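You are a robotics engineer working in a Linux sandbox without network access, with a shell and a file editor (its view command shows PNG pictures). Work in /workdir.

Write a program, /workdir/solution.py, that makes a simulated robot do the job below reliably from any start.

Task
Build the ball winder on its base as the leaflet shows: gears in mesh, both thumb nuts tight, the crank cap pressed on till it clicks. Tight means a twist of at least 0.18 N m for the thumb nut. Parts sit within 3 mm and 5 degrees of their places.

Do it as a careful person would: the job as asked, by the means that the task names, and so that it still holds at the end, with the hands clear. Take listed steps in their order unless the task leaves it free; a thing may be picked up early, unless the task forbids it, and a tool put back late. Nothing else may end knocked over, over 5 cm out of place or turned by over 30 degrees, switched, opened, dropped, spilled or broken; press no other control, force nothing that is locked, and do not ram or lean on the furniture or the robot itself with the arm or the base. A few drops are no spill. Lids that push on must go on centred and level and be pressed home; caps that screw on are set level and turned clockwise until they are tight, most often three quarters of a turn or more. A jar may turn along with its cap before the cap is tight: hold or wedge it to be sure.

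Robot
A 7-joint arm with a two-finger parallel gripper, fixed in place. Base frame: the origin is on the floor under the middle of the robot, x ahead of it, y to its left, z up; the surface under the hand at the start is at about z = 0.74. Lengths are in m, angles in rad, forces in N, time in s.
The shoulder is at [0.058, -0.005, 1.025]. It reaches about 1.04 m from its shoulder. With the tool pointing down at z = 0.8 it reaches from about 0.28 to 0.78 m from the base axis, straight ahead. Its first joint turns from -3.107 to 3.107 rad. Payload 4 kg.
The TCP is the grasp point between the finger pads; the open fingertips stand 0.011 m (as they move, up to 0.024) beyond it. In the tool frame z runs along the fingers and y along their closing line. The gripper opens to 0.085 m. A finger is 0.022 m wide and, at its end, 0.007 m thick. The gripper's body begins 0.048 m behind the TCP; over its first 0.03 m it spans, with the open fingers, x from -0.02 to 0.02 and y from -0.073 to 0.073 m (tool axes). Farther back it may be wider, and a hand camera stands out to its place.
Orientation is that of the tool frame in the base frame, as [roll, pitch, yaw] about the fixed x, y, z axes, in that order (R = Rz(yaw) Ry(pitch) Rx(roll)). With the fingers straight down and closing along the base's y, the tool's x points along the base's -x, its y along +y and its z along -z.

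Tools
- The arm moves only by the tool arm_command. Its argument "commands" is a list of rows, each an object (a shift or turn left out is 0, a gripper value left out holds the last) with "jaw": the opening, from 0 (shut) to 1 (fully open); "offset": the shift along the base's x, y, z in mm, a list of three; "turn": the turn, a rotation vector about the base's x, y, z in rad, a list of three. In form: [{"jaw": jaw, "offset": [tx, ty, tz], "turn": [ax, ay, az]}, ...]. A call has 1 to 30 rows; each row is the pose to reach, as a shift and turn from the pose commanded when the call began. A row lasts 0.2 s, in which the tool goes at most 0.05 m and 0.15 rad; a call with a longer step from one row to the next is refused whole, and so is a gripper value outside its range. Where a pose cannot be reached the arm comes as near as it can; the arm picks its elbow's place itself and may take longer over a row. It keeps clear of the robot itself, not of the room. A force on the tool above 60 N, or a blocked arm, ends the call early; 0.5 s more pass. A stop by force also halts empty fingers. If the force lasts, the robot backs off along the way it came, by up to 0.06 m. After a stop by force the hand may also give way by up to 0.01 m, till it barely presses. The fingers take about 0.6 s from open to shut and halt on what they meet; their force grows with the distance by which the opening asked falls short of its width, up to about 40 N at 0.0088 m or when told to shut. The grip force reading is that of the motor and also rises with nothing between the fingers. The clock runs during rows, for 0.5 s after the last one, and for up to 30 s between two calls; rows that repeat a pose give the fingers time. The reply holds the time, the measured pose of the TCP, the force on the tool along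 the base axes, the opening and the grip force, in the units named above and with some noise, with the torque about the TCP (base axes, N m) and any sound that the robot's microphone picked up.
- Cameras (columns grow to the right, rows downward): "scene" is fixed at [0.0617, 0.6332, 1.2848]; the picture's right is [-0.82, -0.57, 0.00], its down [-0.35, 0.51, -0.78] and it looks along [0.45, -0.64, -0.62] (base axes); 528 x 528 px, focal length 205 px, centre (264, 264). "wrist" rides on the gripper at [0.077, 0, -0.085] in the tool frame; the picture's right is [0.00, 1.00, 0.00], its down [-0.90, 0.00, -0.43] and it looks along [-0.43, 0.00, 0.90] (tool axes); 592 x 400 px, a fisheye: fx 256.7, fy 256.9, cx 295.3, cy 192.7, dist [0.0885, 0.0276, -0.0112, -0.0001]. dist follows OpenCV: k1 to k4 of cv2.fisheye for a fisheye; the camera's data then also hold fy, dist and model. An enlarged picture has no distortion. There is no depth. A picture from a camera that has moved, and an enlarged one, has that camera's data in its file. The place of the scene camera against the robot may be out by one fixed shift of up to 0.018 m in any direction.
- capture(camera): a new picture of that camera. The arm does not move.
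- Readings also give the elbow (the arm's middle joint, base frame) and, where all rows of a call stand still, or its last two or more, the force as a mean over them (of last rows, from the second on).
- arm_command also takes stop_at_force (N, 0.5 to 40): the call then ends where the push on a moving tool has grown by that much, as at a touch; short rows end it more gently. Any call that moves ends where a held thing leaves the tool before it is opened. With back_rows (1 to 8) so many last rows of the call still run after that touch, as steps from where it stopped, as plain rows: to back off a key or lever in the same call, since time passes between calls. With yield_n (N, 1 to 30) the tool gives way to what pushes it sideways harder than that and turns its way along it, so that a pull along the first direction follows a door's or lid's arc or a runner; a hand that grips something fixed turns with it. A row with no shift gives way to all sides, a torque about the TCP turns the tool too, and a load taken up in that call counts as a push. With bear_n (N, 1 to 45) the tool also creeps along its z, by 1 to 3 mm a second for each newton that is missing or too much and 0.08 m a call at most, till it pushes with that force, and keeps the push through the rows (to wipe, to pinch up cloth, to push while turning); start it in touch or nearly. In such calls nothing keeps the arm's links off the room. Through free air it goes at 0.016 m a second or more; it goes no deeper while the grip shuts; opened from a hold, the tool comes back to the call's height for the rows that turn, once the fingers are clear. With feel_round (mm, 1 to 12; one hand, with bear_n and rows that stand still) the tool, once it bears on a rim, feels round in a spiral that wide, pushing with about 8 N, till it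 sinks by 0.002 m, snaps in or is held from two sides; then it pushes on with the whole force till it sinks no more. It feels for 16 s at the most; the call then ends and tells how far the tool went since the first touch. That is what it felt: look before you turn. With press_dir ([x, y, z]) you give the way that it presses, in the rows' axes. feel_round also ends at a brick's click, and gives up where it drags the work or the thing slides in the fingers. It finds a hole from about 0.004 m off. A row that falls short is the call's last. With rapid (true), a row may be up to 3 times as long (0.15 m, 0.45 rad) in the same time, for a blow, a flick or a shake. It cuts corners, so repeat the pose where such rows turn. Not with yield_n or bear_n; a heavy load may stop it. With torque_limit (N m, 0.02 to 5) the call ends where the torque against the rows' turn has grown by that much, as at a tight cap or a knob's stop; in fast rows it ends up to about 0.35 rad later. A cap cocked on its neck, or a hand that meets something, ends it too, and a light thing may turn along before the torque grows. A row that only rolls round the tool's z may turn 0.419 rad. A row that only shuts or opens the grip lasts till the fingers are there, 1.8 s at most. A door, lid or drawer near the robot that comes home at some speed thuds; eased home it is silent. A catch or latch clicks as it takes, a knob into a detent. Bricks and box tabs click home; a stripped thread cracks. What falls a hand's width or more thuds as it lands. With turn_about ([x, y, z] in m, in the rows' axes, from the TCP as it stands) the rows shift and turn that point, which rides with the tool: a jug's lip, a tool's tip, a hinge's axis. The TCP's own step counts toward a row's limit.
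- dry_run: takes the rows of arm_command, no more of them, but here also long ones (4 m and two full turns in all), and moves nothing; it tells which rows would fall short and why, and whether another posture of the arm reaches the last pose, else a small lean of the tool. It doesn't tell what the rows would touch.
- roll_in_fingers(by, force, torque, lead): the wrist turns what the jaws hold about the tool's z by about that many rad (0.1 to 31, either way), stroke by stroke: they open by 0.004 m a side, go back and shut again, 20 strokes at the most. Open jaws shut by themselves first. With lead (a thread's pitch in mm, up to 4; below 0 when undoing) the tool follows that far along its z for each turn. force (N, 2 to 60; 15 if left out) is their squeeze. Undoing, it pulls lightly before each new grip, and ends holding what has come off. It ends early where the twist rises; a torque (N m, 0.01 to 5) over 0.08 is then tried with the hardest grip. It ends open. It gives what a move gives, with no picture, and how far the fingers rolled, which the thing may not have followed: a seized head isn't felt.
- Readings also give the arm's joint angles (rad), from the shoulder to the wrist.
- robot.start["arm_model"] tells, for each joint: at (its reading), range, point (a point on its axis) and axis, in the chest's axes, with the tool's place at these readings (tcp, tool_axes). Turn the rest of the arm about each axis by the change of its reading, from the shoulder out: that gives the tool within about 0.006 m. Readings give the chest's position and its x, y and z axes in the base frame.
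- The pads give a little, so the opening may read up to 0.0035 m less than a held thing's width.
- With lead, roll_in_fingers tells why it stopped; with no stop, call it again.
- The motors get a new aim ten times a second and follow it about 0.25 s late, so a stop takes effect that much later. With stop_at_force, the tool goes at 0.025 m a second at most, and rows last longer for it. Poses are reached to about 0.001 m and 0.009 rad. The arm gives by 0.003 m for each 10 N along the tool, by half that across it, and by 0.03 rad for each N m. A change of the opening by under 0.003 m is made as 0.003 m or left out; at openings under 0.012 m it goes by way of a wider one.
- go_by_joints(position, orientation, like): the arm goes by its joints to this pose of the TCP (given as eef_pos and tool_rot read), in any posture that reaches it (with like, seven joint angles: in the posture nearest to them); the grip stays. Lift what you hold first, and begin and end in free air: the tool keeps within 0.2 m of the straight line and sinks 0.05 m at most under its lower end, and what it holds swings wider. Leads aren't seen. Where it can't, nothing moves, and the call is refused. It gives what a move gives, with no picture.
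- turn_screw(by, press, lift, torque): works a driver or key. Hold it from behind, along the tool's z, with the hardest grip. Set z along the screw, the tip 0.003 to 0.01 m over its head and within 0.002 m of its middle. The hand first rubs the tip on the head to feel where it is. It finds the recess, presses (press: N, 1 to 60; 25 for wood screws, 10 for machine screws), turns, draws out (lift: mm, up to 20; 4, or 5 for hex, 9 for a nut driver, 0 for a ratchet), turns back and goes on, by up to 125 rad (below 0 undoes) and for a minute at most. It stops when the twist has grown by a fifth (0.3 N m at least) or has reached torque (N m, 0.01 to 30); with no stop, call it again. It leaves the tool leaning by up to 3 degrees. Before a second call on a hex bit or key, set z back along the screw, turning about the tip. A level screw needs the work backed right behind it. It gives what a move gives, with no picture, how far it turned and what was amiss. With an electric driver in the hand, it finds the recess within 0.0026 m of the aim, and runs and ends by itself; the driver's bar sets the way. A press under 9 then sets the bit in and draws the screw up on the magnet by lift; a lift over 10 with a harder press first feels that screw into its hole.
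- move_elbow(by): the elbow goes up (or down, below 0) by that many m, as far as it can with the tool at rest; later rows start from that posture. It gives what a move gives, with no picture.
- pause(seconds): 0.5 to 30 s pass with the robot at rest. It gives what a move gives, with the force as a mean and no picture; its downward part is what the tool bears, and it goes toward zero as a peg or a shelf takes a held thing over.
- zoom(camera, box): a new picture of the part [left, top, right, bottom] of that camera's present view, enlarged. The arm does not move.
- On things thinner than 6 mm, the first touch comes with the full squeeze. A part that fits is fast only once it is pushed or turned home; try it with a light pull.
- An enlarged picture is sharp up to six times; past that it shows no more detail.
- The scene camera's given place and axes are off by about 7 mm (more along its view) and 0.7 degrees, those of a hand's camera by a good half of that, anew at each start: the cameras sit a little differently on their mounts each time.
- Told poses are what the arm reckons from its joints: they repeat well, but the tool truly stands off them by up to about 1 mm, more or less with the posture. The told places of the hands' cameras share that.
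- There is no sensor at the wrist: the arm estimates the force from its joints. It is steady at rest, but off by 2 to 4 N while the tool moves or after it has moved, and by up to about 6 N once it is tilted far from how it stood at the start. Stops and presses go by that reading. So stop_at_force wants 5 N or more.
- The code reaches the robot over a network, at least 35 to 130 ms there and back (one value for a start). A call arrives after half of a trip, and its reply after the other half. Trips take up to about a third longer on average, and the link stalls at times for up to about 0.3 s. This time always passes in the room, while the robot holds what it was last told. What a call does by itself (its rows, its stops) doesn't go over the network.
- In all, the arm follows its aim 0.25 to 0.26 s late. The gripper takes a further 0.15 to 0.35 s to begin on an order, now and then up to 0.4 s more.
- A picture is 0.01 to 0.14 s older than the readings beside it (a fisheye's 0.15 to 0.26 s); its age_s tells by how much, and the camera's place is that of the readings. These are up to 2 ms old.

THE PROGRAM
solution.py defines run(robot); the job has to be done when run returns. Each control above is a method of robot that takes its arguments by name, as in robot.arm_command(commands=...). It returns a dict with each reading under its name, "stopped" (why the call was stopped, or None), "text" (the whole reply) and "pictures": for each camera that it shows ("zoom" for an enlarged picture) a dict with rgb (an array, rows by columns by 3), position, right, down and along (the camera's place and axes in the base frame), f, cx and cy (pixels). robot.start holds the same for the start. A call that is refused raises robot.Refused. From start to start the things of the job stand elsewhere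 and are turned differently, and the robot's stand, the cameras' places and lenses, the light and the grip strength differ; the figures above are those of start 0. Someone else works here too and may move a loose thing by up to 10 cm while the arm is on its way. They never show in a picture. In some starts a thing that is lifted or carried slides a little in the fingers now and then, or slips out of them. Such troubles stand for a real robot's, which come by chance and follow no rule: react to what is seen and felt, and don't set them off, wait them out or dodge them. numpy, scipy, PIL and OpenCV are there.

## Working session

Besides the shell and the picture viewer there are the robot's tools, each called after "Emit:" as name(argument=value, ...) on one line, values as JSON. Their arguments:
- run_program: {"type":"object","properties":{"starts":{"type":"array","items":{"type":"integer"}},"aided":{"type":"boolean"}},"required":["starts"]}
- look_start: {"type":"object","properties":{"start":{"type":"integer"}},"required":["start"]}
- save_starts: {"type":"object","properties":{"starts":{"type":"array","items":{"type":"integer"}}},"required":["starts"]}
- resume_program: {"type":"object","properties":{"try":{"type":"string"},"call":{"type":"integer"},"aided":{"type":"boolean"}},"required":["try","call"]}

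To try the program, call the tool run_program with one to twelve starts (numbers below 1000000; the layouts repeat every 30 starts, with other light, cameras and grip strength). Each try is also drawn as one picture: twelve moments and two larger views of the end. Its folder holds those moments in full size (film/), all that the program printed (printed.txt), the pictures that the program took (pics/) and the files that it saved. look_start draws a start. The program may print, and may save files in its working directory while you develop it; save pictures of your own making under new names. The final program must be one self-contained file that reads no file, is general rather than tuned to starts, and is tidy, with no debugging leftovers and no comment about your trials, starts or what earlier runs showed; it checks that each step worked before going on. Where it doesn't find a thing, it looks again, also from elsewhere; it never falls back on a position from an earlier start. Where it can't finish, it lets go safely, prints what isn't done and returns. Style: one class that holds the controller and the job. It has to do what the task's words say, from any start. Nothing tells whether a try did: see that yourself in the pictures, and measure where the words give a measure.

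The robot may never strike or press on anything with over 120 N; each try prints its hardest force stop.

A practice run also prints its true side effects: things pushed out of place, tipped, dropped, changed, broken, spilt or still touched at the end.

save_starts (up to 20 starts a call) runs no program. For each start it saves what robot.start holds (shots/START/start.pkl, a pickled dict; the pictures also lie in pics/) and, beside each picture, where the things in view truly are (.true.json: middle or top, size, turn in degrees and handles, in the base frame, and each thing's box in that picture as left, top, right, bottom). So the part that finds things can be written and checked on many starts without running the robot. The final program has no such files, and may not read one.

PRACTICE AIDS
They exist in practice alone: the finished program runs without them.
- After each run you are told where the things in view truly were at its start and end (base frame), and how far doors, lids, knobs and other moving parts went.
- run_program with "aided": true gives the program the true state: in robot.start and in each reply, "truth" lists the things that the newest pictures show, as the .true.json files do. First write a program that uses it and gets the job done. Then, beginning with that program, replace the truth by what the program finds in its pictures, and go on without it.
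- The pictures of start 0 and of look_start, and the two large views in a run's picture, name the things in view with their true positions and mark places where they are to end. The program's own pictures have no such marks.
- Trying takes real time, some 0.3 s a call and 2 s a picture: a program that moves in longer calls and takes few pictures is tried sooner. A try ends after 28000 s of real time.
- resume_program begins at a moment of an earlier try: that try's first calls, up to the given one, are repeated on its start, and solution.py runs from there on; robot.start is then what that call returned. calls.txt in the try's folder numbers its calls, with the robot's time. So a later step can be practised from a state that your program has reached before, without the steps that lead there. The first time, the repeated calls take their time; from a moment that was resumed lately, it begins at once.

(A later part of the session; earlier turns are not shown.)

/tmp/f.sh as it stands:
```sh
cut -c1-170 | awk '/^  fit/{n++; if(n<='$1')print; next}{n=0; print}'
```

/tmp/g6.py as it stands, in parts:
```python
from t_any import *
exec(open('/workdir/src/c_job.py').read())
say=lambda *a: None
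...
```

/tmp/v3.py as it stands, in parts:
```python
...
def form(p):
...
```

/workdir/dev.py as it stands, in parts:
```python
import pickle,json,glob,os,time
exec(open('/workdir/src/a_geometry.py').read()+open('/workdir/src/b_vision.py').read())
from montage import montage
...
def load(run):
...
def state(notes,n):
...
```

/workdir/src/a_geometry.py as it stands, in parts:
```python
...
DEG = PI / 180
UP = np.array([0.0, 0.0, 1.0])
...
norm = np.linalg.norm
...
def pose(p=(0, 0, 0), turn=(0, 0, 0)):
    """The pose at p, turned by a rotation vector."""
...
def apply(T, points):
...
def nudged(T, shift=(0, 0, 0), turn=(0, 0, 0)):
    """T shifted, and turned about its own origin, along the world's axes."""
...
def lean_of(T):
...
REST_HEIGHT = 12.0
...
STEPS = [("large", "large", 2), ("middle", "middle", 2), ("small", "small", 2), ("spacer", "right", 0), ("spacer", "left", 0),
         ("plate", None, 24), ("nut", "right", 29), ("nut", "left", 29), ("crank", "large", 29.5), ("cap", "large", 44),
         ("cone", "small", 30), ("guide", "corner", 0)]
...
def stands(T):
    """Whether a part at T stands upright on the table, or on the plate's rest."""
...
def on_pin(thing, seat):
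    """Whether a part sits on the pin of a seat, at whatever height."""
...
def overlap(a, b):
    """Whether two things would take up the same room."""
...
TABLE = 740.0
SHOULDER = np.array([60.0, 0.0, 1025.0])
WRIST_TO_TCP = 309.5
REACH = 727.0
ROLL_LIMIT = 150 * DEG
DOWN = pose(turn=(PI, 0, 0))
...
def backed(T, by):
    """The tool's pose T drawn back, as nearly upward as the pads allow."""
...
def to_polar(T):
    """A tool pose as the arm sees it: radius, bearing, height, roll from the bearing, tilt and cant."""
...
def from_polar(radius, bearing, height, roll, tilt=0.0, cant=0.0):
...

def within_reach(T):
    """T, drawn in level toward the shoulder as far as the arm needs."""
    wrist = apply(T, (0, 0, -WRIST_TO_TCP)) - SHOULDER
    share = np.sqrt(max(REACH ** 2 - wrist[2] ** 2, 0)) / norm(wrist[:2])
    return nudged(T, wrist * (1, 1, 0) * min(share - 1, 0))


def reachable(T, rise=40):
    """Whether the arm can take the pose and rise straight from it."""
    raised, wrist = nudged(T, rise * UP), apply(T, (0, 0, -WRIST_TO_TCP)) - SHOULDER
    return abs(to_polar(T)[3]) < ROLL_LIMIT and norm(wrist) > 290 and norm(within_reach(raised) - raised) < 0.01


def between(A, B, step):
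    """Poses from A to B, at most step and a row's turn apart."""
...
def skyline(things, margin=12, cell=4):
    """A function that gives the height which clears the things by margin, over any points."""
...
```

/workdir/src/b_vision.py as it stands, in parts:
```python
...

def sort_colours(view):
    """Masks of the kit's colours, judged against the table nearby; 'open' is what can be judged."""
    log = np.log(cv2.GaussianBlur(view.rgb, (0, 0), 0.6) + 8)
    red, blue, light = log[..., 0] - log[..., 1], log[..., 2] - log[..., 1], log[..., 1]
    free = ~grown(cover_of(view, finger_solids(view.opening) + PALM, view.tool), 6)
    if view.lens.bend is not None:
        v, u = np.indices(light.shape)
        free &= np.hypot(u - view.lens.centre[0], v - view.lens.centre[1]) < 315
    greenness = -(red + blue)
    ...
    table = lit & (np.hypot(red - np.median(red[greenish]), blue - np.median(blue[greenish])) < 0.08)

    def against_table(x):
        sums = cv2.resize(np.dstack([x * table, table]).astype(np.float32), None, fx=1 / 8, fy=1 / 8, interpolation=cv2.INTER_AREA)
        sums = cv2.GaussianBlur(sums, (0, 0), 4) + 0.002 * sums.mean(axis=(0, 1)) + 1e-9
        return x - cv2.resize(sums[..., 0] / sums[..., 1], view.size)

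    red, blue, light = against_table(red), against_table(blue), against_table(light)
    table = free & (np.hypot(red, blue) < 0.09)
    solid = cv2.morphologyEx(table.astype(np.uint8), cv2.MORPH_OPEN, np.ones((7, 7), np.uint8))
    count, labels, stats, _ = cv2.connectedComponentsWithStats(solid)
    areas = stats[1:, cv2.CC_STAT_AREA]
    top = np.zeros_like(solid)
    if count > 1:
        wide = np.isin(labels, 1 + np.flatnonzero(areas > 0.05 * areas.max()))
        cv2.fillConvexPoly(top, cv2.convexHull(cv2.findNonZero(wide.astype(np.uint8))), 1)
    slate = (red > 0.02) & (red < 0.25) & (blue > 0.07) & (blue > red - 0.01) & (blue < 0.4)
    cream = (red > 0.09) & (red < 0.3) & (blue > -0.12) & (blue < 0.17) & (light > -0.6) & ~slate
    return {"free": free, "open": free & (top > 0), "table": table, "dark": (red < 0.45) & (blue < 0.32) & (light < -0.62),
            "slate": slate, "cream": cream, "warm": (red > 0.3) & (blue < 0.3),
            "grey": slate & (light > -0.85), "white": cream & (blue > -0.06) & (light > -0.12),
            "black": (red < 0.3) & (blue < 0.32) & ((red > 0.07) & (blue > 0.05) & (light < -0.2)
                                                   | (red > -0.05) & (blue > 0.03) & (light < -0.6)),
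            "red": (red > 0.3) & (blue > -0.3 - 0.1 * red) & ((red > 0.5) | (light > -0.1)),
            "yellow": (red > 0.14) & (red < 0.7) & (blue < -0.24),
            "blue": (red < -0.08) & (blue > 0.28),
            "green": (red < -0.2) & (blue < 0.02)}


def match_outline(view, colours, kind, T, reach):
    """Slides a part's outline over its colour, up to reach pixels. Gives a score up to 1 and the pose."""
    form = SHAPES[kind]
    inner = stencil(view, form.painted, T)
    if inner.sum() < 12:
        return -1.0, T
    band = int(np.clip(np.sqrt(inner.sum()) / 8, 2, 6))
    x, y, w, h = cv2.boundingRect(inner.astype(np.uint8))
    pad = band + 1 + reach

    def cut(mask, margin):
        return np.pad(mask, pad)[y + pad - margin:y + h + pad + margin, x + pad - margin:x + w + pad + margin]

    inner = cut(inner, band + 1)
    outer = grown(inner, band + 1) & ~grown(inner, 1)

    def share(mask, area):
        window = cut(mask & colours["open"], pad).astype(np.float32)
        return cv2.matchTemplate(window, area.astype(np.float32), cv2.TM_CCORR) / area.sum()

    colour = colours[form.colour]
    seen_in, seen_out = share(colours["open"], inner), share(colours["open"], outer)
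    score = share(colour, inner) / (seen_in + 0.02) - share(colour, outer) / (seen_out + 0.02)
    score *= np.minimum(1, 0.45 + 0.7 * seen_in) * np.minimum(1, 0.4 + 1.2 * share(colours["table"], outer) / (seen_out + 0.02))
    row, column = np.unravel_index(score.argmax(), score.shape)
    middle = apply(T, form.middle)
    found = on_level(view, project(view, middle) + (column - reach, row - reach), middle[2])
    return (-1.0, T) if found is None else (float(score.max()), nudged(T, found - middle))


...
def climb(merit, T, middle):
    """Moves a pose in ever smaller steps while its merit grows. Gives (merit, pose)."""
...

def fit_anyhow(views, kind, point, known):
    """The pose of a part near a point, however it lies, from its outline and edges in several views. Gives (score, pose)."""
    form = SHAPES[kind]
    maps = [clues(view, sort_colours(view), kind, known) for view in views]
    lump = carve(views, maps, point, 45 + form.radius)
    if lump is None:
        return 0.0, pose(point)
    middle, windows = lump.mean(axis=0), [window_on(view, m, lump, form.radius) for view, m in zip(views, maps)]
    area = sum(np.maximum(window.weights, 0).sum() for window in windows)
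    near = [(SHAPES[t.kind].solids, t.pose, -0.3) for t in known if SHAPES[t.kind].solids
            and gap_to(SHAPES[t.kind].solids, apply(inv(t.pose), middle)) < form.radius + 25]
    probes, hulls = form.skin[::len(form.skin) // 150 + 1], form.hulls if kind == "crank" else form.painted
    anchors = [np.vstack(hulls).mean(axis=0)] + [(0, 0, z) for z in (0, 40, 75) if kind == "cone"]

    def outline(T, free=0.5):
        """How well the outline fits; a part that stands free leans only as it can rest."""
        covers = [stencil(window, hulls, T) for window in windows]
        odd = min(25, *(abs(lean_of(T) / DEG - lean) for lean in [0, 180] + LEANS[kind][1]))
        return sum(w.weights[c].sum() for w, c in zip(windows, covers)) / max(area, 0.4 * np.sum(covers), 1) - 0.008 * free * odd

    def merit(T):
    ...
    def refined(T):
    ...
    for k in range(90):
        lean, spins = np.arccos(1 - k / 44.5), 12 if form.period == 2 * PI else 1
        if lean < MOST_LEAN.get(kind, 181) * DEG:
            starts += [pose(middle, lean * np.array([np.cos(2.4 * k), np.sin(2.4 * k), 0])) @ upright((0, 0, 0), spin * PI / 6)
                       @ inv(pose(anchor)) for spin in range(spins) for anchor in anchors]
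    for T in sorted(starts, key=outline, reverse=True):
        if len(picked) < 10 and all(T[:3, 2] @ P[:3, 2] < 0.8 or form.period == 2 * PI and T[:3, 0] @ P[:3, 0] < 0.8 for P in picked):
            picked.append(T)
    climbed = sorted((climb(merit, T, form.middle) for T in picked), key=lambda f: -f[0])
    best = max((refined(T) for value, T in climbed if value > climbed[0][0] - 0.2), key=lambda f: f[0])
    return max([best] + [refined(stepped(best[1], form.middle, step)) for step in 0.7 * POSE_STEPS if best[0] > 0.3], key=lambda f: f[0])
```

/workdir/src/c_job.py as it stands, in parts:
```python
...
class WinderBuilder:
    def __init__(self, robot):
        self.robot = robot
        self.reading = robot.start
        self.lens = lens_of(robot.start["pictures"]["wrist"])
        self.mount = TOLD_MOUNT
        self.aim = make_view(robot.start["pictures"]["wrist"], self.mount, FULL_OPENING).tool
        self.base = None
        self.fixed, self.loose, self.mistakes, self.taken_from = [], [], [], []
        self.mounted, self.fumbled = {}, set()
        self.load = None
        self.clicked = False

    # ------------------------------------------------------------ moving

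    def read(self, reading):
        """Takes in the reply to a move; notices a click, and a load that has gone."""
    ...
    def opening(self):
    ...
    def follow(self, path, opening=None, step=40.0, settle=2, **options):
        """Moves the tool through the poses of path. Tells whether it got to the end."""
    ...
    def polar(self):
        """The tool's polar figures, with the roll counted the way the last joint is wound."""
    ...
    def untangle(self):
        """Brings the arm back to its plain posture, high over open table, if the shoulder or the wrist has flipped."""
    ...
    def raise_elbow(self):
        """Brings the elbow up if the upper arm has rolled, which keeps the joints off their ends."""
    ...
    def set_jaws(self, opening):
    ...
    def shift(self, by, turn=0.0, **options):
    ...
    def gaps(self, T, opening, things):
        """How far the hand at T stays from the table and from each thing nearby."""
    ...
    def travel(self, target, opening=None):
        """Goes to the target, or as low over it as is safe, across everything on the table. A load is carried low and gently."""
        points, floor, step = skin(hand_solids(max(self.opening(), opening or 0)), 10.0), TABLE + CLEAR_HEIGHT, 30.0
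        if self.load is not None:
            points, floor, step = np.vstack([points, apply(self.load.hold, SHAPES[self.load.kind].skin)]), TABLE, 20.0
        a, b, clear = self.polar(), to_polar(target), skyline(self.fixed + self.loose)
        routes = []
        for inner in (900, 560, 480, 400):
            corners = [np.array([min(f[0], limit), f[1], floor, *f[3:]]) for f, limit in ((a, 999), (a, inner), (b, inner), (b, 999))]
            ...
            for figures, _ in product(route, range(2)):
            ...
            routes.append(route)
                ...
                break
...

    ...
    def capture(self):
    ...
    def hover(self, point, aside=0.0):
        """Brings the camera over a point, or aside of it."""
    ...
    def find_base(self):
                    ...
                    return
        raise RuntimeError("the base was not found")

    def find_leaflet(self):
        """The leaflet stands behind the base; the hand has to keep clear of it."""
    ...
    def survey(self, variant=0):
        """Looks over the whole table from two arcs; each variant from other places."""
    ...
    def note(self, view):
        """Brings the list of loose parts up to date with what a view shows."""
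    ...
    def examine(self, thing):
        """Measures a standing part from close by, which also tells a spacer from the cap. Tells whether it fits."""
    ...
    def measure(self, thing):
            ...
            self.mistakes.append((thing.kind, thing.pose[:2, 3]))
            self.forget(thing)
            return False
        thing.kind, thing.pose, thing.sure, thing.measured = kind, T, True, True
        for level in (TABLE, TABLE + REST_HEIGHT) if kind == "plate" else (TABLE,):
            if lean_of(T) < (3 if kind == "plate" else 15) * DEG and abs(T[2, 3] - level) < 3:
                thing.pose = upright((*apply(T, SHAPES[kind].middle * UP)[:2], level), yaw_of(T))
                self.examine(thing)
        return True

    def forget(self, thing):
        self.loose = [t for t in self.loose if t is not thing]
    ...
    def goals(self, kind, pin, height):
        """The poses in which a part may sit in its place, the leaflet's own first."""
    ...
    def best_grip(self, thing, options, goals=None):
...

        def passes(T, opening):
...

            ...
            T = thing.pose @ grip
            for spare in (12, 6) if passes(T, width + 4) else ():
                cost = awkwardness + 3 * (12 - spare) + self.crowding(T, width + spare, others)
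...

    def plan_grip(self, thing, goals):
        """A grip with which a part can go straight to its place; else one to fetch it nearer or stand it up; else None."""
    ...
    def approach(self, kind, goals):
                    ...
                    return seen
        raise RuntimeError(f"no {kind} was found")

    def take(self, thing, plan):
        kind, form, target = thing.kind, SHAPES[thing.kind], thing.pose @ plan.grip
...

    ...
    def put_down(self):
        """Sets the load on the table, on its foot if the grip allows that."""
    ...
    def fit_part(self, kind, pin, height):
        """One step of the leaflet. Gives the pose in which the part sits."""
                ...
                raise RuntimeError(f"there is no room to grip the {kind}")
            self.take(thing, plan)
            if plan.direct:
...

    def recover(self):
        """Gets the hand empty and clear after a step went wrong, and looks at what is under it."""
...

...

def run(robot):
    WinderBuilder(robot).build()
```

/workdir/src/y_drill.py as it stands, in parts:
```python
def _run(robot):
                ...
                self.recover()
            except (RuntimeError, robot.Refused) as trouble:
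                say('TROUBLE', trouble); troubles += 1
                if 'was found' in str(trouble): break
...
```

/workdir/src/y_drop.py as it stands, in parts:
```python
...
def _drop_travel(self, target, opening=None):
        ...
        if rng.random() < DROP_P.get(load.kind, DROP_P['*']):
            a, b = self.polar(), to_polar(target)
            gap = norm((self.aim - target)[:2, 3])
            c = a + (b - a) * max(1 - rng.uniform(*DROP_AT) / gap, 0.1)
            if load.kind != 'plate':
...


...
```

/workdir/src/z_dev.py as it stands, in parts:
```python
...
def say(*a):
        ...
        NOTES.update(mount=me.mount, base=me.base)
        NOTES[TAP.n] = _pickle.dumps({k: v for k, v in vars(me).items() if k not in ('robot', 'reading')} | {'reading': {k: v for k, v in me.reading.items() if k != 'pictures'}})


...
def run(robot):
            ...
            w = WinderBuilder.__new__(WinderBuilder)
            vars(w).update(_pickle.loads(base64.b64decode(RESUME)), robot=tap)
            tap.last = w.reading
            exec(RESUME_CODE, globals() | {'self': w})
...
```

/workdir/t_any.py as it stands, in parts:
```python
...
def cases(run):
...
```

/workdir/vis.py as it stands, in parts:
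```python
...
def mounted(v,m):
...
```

```bash
cd /workdir; python t_any.py 028_start16:126:161 | sh /tmp/f.sh 6
```

```text
  fit 0.44 0.33 [677.34 105.24 740.67] 150 -59
  fit 0.43 0.37 [685.94  75.07 741.72] 139 128
  fit 0.34 0.37 [689.71  77.18 744.13] 138 121
  fit 0.41 0.33 [689.53  74.31 740.98] 142 115
  fit 0.4 0.33 [698.27  72.39 766.43] 31 33
  fit 0.43 0.38 [695.87  66.59 767.68] 16 -13
028_start16 126 crank 0.41 [696.74  66.83 766.55] 17 TRUE ('crank', [0.671, 0.076, 0.753], 90, -55.0, [0.734, 0.771]) 8.8
  fit 0.52 0.37 [693.27  67.1  765.92] 8 22
  fit 0.52 0.36 [693.1   67.2  765.97] 8 26
  fit 0.4 0.38 [686.15  73.74 743.92] 139 134
  fit 0.42 0.37 [690.42  74.28 740.22] 151 117
  fit 0.47 0.33 [687.4   76.03 740.41] 141 115
  fit 0.42 0.37 [676.19 104.43 739.8 ] 148 -61
028_start16 161 crank 0.45 [692.7   67.25 765.97] 7 TRUE ('crank', [0.671, 0.076, 0.753], 90, -55.0, [0.734, 0.771]) 7.3
```

View /tmp/m.png

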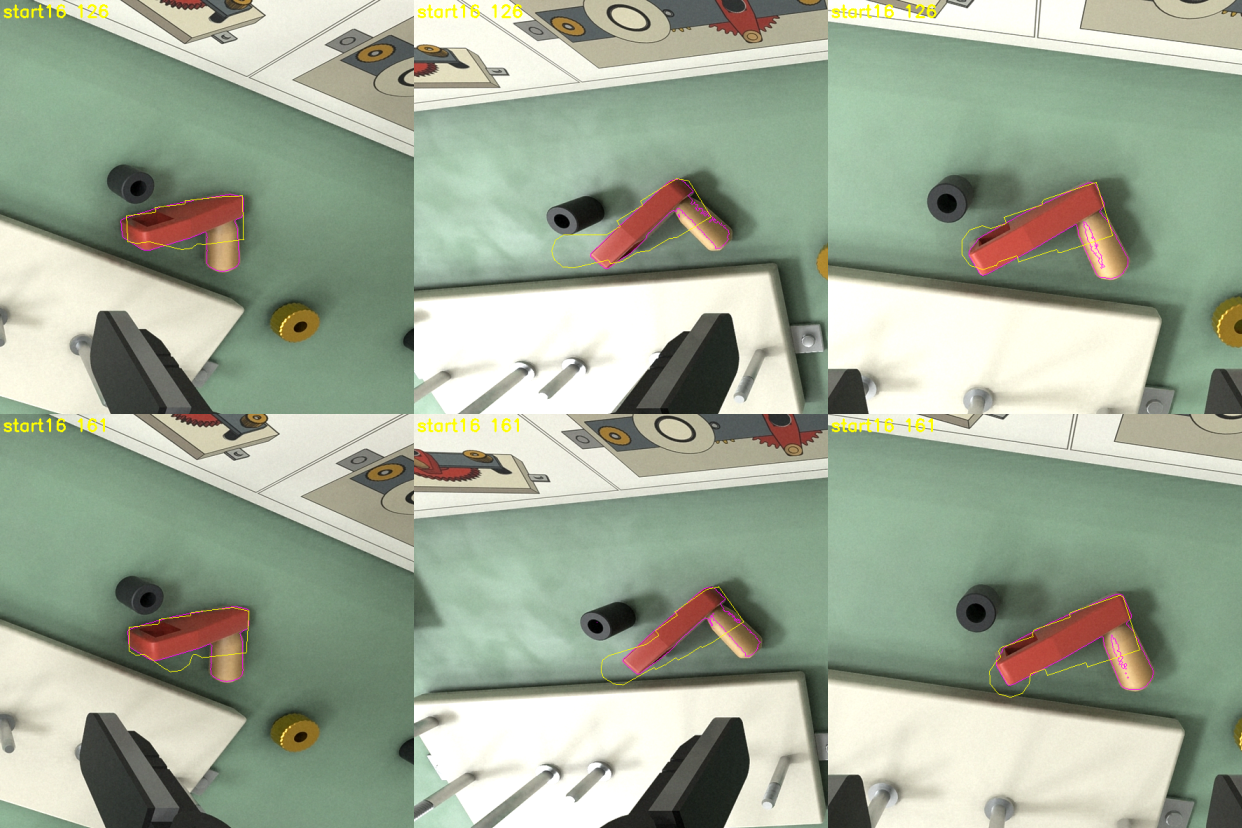

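```bash
cd /workdir; cat > /tmp/g8.py <<'E'
from t_any import *
import inspect
src=open('/workdir/src/b_vision.py').read()
f=src[src.index('def fit_anyhow'):]
f=f.replace("    climbed = sorted(","    print(len(lump),middle,anchors,area,[ (round(outline(T),2),round(lean_of(T)/DEG)) for T in picked]); globals().update(locals())\n    climbed = sorted(")
exec(f); say=lambda *a:None
for c,kind,point,views,known,tr in cases('028_start16'):
    if c==126:
        fit_anyhow(views,kind,point,known)
        side=[T for T in starts if abs(lean_of(T)/DEG-90)<12 and abs(T[2,1])>0.9]
        side.sort(key=outline,reverse=True)
        for T in side[:4]:
            m,P=climb(merit,T,form.middle); print(round(outline(T),2),round(m,2),round(lean_of(P)/DEG),apply(P,anchors[0]),refined(P)[0])
        print([(t.kind,t.pose[:3,3].round()) for t in known])
E
python /tmp/g8.py | cut -c1-400
```

```text
217 [686.89  89.64 756.13] [array([26.89,  0.  , 17.7 ])] 3032.0137 [(np.float64(0.37), 92), (np.float32(0.36), 153), (np.float32(0.33), 50), (np.float32(0.32), 30), (np.float64(0.31), 180), (np.float32(0.3), 143), (np.float64(0.28), 97), (np.float64(0.27), 97), (np.float64(0.26), 168), (np.float64(0.26), 0)]
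0.04 0.05 91 [687.32  86.58 760.98] 0.1613235377040005
-0.01 0.28 96 [674.3   87.26 761.76] 0.32658041036740254
-0.03 0.12 129 [691.16  83.23 758.83] 0.22560702615385728
-0.04 0.18 102 [693.57  83.21 755.25] 0.1967073325812501
[('base', array([586., 150., 756.])), ('leaflet', array([761., 135., 740.])), ('cap', array([ 666., -130.,  740.])), ('spacer', array([687., 131., 740.])), ('spacer', array([ 634., -278.,  740.])), ('nut', array([649., -27., 740.])), ('nut', array([523., -21., 740.])), ('guide', array([ 474., -183.,  740.])), ('middle', array([597., 371., 740.])), ('plate', array([709., 403., 752.])), ('cone', arr
```

```bash
cd /workdir; cat > /tmp/g9.py <<'E'
from t_any import *
src=open('/workdir/src/b_vision.py').read()
f=src[src.index('def sort_colours'):src.index('def match_outline')].replace('    table = free & (np.hypot(red, blue) < 0.09)','    globals().update(R=red,B=blue,L=light)\n    table = free & (np.hypot(red, blue) < 0.09)')
exec(f)
for c,kind,point,views,known,tr in cases('028_start16'):
    if c==126:
        v=views[2]; sort_colours(v)
        s=v.size[0]/414
        for (x,y) in [(1092,235),(1098,250),(1104,262),(1112,250),(1085,240),(1000,340),(1100,330)]:
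            u,w=int((x-828)*s),int(y*s); print(x,y,R[w,u].round(2),B[w,u].round(2),L[w,u].round(2),v.rgb[w,u])
E
python /tmp/g9.py; grep -l 'measure crank' runs/*/say.txt
```

```text
1092 235 0.3 -0.12 0.67 [173. 147. 107.]
1098 250 0.3 -0.13 0.66 [178. 152. 110.]
1104 262 0.31 -0.12 0.63 [175. 149. 110.]
1112 250 0.37 -0.24 0.18 [114.  91.  57.]
1085 240 0.34 -0.15 0.47 [150. 122.  87.]
1000 340 0.16 0.08 0.87 [171. 168. 154.]
1100 330 0.19 0.09 0.85 [173. 169. 155.]
runs/027_start10/say.txt
runs/027_start15/say.txt
runs/028_start16/say.txt
runs/028_start18/say.txt
```

```bash
cd /workdir; python - <<'E'
p='src/b_vision.py'; s=open(p).read()
s=s.replace('"warm": (red > 0.3) & (blue < 0.3),','"warm": (red > 0.3) & (blue < 0.3) | (red > 0.22) & (blue < -0.06),')
s=s.replace('''    anchors = [np.vstack(hulls).mean(axis=0)] + [(0, 0, z) for z in (0, 40, 75) if kind == "cone"]''','''    anchors = [np.vstack(hulls).mean(axis=0)] + {"cone": [(0, 0, z) for z in (0, 40, 75)], "crank": [form.middle]}.get(kind, [])''')
open(p,'w').write(s)
E
for r in 027_start10 027_start15 028_start16 028_start18; do cs=$(grep -o -E '^\[[0-9]+\] measure crank' runs/$r/say.txt | grep -o -E '[0-9]+' | tr '\n' ':'); echo $r:$cs; done > /tmp/cr.txt; python t_any.py $(cat /tmp/cr.txt) | sh /tmp/f.sh 0
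```

```text
027_start10 179 crank 0.75 [ 584.   -414.32  756.4 ] 92 TRUE ('crank', [0.58, -0.394, 0.753], 90, 100.0, [0.734, 0.771]) 6.5
027_start10 196 crank 0.75 [ 583.86 -414.02  756.08] 92 TRUE ('crank', [0.58, -0.394, 0.753], 90, 100.0, [0.734, 0.771]) 6.5
027_start15 58 crank 0.71 [ 632.09 -200.13  753.65] 97 TRUE ('crank', [0.614, -0.208, 0.753], 90, -158.0, [0.734, 0.771]) 4.0
027_start15 75 crank 0.72 [ 630.99 -199.9   756.  ] 90 TRUE ('crank', [0.614, -0.208, 0.753], 90, -158.0, [0.734, 0.771]) 3.9
027_start15 91 crank 0.72 [ 631.34 -200.24  755.74] 90 TRUE ('crank', [0.614, -0.208, 0.753], 90, -159.0, [0.734, 0.771]) 4.2
027_start15 108 crank 0.7 [ 631.61 -201.75  753.71] 98 TRUE ('crank', [0.614, -0.208, 0.753], 90, -159.0, [0.734, 0.771]) 4.5
028_start16 126 crank 0.73 [662.07  93.07 760.79] 91 TRUE ('crank', [0.671, 0.076, 0.753], 90, -55.0, [0.734, 0.771]) 8.2
028_start16 148 crank 0.14 [670.96  65.36 747.32] 114 TRUE ('crank', [0.671, 0.076, 0.753], 90, -55.0, [0.734, 0.771]) 6.7
028_start16 161 crank 0.76 [662.05  92.56 760.07] 90 TRUE ('crank', [0.671, 0.076, 0.753], 90, -55.0, [0.734, 0.771]) 8.2
028_start16 177 crank 0.72 [662.12  93.19 761.  ] 91 TRUE ('crank', [0.671, 0.076, 0.753], 90, -55.0, [0.734, 0.771]) 8.5
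028_start16 193 crank 0.75 [660.6   92.02 756.75] 91 TRUE ('crank', [0.671, 0.076, 0.753], 90, -55.0, [0.734, 0.771]) 8.1
028_start18 69 crank 0.77 [ 552.84 -137.98  762.04] 1 TRUE ('crank', [0.534, -0.145, 0.764], 0, -159.0, [0.74, 0.788]) 6.6
028_start18 91 crank 0.8 [ 525.69 -205.71  762.25] 1 TRUE ('crank', [0.516, -0.187, 0.764], 0, 120.0, [0.74, 0.788]) 7.0
```

```bash
cd /workdir; cat > /tmp/g8.py <<'E'
from t_any import *
for c,kind,point,views,known,tr in cases('028_start16'):
    if c==148:
        print(point,[(t.kind,t.pose[:3,3].round(),getattr(t,'score',0),getattr(t,'sure',0)) for t in known if norm((t.pose[:3,3]-point)[:2])<100])
E
python /tmp/g8.py; grep -E '^\[(14[0-9])\]' runs/028_start16/say.txt | grep -v ' fit' | cut -c1-200; echo; grep -E '^\[(3[0-3][0-9])\]' runs/028_start18/say.txt | grep -v ' fit' | cut -c1-200; python t_any.py 028_start18:321 028_start16:148 | sh /tmp/f.sh 0
```

```text
[701.71  54.87 748.07] [('leaflet', array([761., 135., 740.]), 0, 0), ('spacer', array([687., 131., 740.]), 0.7348488293143886, True), ('nut', array([649., -27., 740.]), 0.9196240479662939, False), ('crank', array([672., 115., 759.]), np.float64(0.7520965849387039), True)]
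[140] map [('cap', [666.0, -130.0], 0.92), ('spacer', [687.0, 131.0], 0.74), ('spacer', [634.0, -278.0], 0.7), ('cone', [447.0, 96.0], 0.94), ('middle', [599.0, 375.0], 0.94), ('nut', [523.0, -20.0], 
[148] measure crank [701.71  54.87 748.07]
[148] measured crank 0.42 [671.84 115.1  759.08] 148 101
[148] TROUBLE there is no room to grip the crank

[300] examine plate [0.95] [652.88 301.32 752.  ] -67.5 moved [-1.93  3.86]
[300] take plate [665.05  26.94 768.69  85.59   0.     0.  ] 52.0 True 9
[305] width 40.0 29.7
[306] held 0.79 [-0.34  0.1  16.61] planned [ 0.   -0.   16.69] turn [ 0.27 -0.06  0.1 ]
[306] confirm OK plate
[308] DROP plate [-210.56   95.78   39.5 ]
[313] recovered [('cap', [619.0, -217.0], 0.98), ('guide', [712.0, 101.0], 0.9), ('crank', [538.0, -148.0], 0.84), ('spacer', [407.0, 49.0], 0.78), ('middle', [539.0, 324.0], 0.94), ('nut', [516.0, -2
[321] measure plate [690.44 313.04 755.75]
[321] measured plate 0.84 [689.71 312.78 740.47] 0 -66
[322] examine plate [0.99] [689.7  312.82 740.  ] -66.1 moved [-0.03  0.03]
[322] TROUBLE there is no room to grip the plate
[326] recovered [('cap', [619.0, -217.0], 0.96), ('guide', [712.0, 101.0], 0.89), ('crank', [538.0, -148.0], 0.83), ('plate', [690.0, 313.0], 0.79), ('spacer', [407.0, 49.0], 0.76), ('middle', [539.0,
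[334] measure plate [689.7  312.82 743.75]
[334] measured plate 0.86 [689.74 312.94 740.46] 0 -66
[335] examine plate [0.99] [689.63 312.95 740.  ] -66.1 moved [-0.09  0.02]
[335] TROUBLE there is no room to grip the plate
[339] recovered [('cap', [619.0, -217.0], 0.94), ('guide', [712.0, 101.0], 0.87), ('crank', [538.0, -148.0], 0.81), ('plate', [690.0, 313.0], 0.78), ('spacer', [407.0, 49.0], 0.75), ('middle', [539.0,
028_start18 321 plate 0.84 [689.72 312.79 742.96] 0 TRUE ('bridge plate', [0.689, 0.313, 0.742], 0, -66.0, [0.74, 0.745]) 14.6
028_start16 148 crank 0.14 [670.96  65.36 747.32] 114 TRUE ('crank', [0.671, 0.076, 0.753], 90, -55.0, [0.734, 0.771]) 6.4
```

View /tmp/m.png

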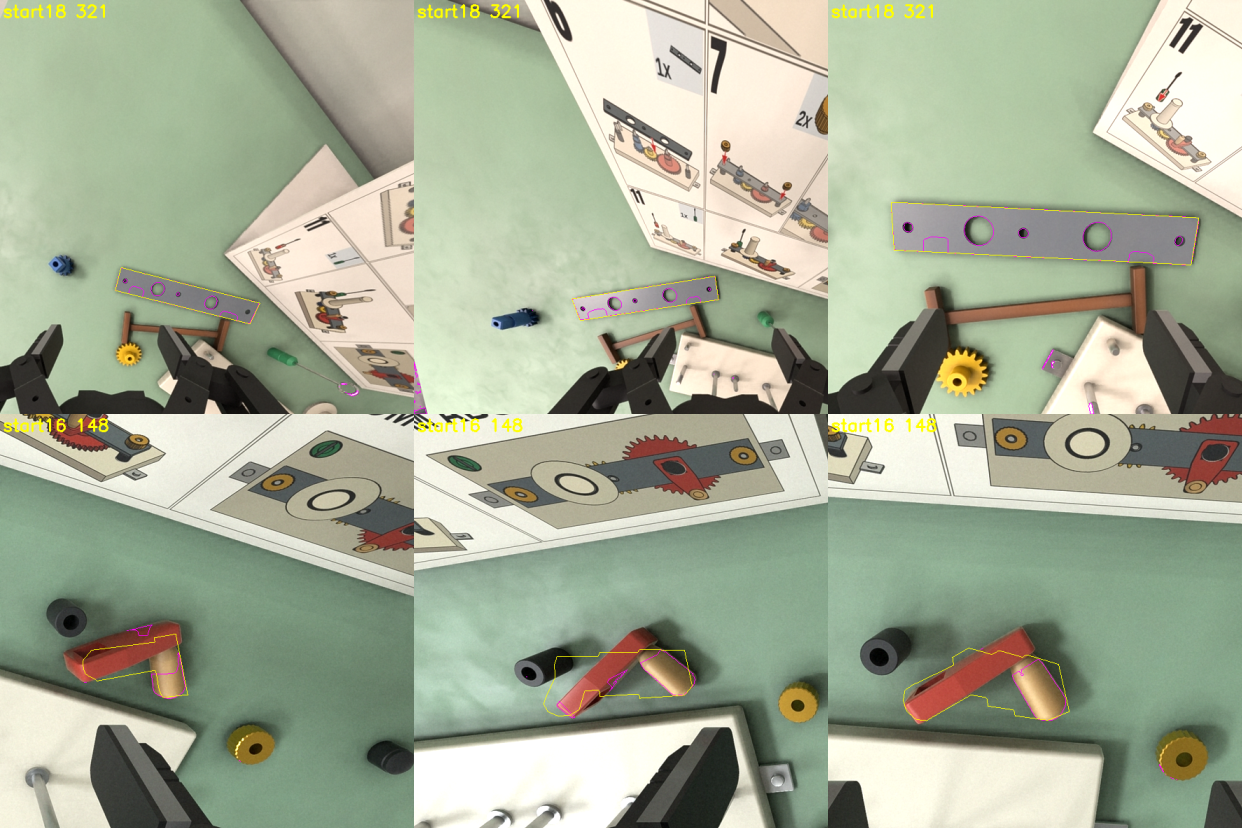

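```bash
cd /workdir; python - <<'E'
p='src/a_geometry.py'; s=open(p).read()
s=s.replace('''WRIST_TO_TCP = 309.5
REACH = 727.0
''','''UPPER_ARM, FOREARM, WRIST_TO_TCP = 420.8, 314.3, 309.5
REACH = 727.0
BEND_LIMIT = 2.0
''')
old=s[s.index('def within_reach(T):'):s.index('def reachable(')]
new='''def wrist_bend(T):
    """The angle between the forearm and the tool, with the elbow up."""
    wrist = apply(T, (0, 0, -WRIST_TO_TCP)) - SHOULDER
    span = norm(wrist)
    slope = np.arcsin(wrist[2] / span) - np.arccos(np.clip((FOREARM ** 2 + span ** 2 - UPPER_ARM ** 2) / (2 * FOREARM * span), -1, 1))
    return np.arccos(np.clip(T[:3, 2] @ (*wrist[:2] / norm(wrist[:2]) * np.cos(slope), np.sin(slope)), -1, 1))


def within_reach(T):
    """T, drawn in level toward the shoulder as far as the arm needs."""
    wrist = apply(T, (0, 0, -WRIST_TO_TCP)) - SHOULDER
    share = min(np.sqrt(max(REACH ** 2 - wrist[2] ** 2, 0)) / norm(wrist[:2]), 1)
    while wrist_bend(near := nudged(T, wrist * (1, 1, 0) * (share - 1))) > BEND_LIMIT and share > 0.6:
        share -= 0.003
    return near


'''
s=s.replace(old,new)
open(p,'w').write(s)

p='src/c_job.py'; s=open(p).read()
s=s.replace('''for spare in (12, 6) if passes(T, width + 4) else ():''','''for spare in (12, 6) if passes(T, width + 4) and self.gaps(T, width, others).min() > 0.3 else ():''')
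s=s.replace('''        a, b, clear = self.polar(), to_polar(target), skyline(self.fixed + self.loose)
''','''        a, b = self.polar(), to_polar(target)
        clear = skyline(self.fixed + self.loose, 12 if self.load is None or self.load.direct else 20)
''')
s=s.replace('''        self.forget(thing)
        self.load = load
        if kind == "plate" and stands(thing.pose) and thing.pose[2, 3] > TABLE + 1:
            self.fixed.append(Record(kind="rest", pose=thing.pose @ pose((0, 0, -REST_HEIGHT))))
''','''        self.forget(thing)
        self.load = load
        if kind == "plate" and stands(thing.pose) and thing.pose[2, 3] > TABLE + 1:
            self.fixed.append(Record(kind="rest", pose=thing.pose @ pose((0, 0, -REST_HEIGHT))))
        if not stands(thing.pose) and not on_pin(thing, goal) and not self.follow([backed(target, 25)], stop_at_force=15):
            self.load = None
            raise RuntimeError(f"the {kind} is caught on something")
''')
s=s.replace("def take(self, thing, plan):","def take(self, thing, plan, goal):\n        \"\"\"Grips a part, and looks how it sits in the fingers.\"\"\"")
s=s.replace("self.take(thing, plan)","self.take(thing, plan, goals[0])")
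s=s.replace('''                self.examine(thing)
        return True
''','''                self.examine(thing)
        self.fixed = [t for t in self.fixed if t.kind != "rest" or not overlap(thing, t)]
        return True
''')
s=s.replace('''raise RuntimeError(f"no {kind} was found")''','''raise LookupError(f"no {kind} was found")''')
s=s.replace('''raise RuntimeError("the base was not found")''','''raise LookupError("the base was not found")''')
old=s[s.index('    def recover(self):'):s.index('def run(robot):')]
new='''    def stand_clear(self):
        """Gets the hand empty and clear of everything."""
        if self.load is not None:
            self.put_down()
        self.set_jaws(self.opening() + 8)
        self.follow([within_reach(T) for T in between(self.aim, nudged(self.aim, max(TABLE + 190 - self.aim[2, 3], 0) * UP), 25)])

    def recover(self):
        """After a mishap: gets clear, and looks at what is under the hand."""
        self.stand_clear()
        point = self.aim[:3, 3]
        self.untangle()
        self.hover(point)
        self.raise_elbow()
        self.note(self.capture())
        say('recovered', [(t.kind, t.pose[:2, 3].round().tolist(), round(t.score, 2)) for t in self.loose])

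    def get_bearings(self):
        self.fixed = []
        self.find_base()
        self.find_leaflet()
        self.survey()

    def mount_part(self, kind, pin, height):
        self.mounted[kind, pin] = Record(kind=kind, pose=self.fit_part(kind, pin, height))
        self.fixed.append(self.mounted[kind, pin])

    def persist(self, action, *step):
        """Does an action, and tries it again after a mishap."""
        for attempt in range(7):
            try:
                if attempt:
                    self.recover()
                return action(*step)
            except self.mishaps as mishap:
                say('TROUBLE', mishap)
                print(f"Mishap: {mishap}")
                self.fumbled.update(step[:1])
        raise LookupError("no way was found to go on")

    def give_up(self):
        """Lets go safely: a load that can't be set down neatly is lowered where it is, till it touches."""
        try:
            self.stand_clear()
        except self.mishaps:
            self.load = None
            self.shift((TABLE + 30 - self.aim[2, 3]) * UP, stop_at_force=6, step=5)
            self.stand_clear()

    def build(self):
        try:
            self.persist(self.get_bearings)
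            for step in STEPS:
                say('==', *step)
                self.persist(self.mount_part, *step)
            self.stand_clear()
            print("The ball winder is built.")
        except LookupError as reason:
            self.give_up()
            missing = [f"{kind} ({pin})" if pin not in (kind, None) else kind for kind, pin, _ in STEPS if (kind, pin) not in self.mounted]
            print(f"Stopped: {reason}. Not mounted: {', '.join(missing)}.")


'''
s=s.replace(old,new)
s=s.replace('''        self.clicked = False

    # ------------------------------------------------------------ moving''','''        self.clicked = False
        self.mishaps = (RuntimeError, ValueError, robot.Refused)

    # ------------------------------------------------------------ moving''')
open(p,'w').write(s)

p='src/z_dev.py'; s=open(p).read()
s=s.replace("if k not in ('robot', 'reading')","if k not in ('robot', 'reading', 'mishaps')")
s=s.replace("robot=tap)\n","robot=tap, mishaps=(RuntimeError, ValueError, tap.Refused))\n")
open(p,'w').write(s)
p='src/y_drill.py'; s=open(p).read()
s=s.replace("self.take(thing, plan)","self.take(thing, plan, goals[0])").replace("except (RuntimeError, robot.Refused) as trouble:\n                say","except (RuntimeError, LookupError, robot.Refused) as trouble:\n                say")
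open(p,'w').write(s)
E
cat > mk.sh <<'E'
#!/bin/sh
cd /workdir; cat src/a_geometry.py src/b_vision.py src/c_job.py > solution.py
[ "$1" = final ] && sed -i -E '/^\s*say\(/d' solution.py
[ "$1" = final ] || cat src/z_dev.py >> solution.py
[ "$1" = drop -o "$1" = drill ] && cat src/y_$1.py >> solution.py && echo "$2" >> solution.py
python -c "import ast;ast.parse(open('/workdir/solution.py').read())" && wc -l solution.py
E
cat > /tmp/g10.py <<'E'
from t_any import *
exec(open('/workdir/src/c_job.py').read())
say=lambda *a: None
def W(n,c):
    s=state(n,c); w=WinderBuilder.__new__(WinderBuilder); vars(w).update(vars(s)); return w
log,n=load('028_start18'); w=W(n,322); th=[t for t in w.loose if t.kind=='plate'][0]
w.fixed = [t for t in w.fixed if t.kind != "rest" or not overlap(th, t)]
print([t.kind for t in w.fixed])
t0=time.time(); p=w.plan_grip(th,[w.base@pose((0,0,24))]); print(time.time()-t0,p and (p.cost,p.direct,to_polar(th.pose@p.grip)/[1,DEG,1,DEG,DEG,DEG]))
for r in (380,450,520,600,700,750):
  print(r,[round(wrist_bend(from_polar(r,0,790,0,t*DEG)),2) for t in (-40,-20,0,20,40)],[reachable(from_polar(r,0,790,0,t*DEG)) for t in (-40,-20,0,20,40)])
E
python /tmp/g10.py; python /tmp/g6.py 028_start20:116:small 028_start16:126:crank | grep -v '^  fit'
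```

```text
['base', 'leaflet']
0.16648387908935547 (np.float64(85.96224167622941), True, array([703.12,  26.42, 763.99,  87.46,  -0.  ,   0.  ]))
380 [np.float64(1.49), np.float64(1.01), np.float64(0.49), np.float64(0.15), np.float64(1.1)] [np.True_, np.True_, np.True_, np.False_, np.False_]
450 [np.float64(1.7), np.float64(1.18), np.float64(0.63), np.float64(0.01), np.float64(0.79)] [np.True_, np.True_, np.True_, np.True_, np.False_]
520 [np.float64(2.03), np.float64(1.37), np.float64(0.78), np.float64(0.16), np.float64(0.57)] [np.False_, np.True_, np.True_, np.True_, np.True_]
600 [np.float64(2.27), np.float64(1.68), np.float64(0.98), np.float64(0.33), np.float64(0.36)] [np.False_, np.True_, np.True_, np.True_, np.True_]
700 [np.float64(2.27), np.float64(1.99), np.float64(1.34), np.float64(0.58), np.float64(0.11)] [np.False_, np.False_, np.True_, np.True_, np.True_]
750 [np.float64(2.27), np.float64(1.99), np.float64(1.67), np.float64(0.73), np.float64(0.01)] [np.False_, np.False_, np.False_, np.True_, np.True_]
028_start20:116:small lean 105 t 6.6 (547, False, np.float64(33.0), np.float64(45.0), [592.0, 21.0, 793.0, -83.0, -0.0, 10.0], 103, [58.0, -170.0, 778.0, 95.0, 2.0, -0.0])
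028_start16:126:crank lean 91 t 0.2 (276, False, np.float64(17.0), np.float64(29.0), [617.0, 4.0, 771.0, 17.0, 39.0, 18.0], 7, [23.0, 131.0, 784.0, -41.0, -43.0, -0.0])
```

```bash
cd /workdir; ./mk.sh
```

```text
1771 solution.py
```

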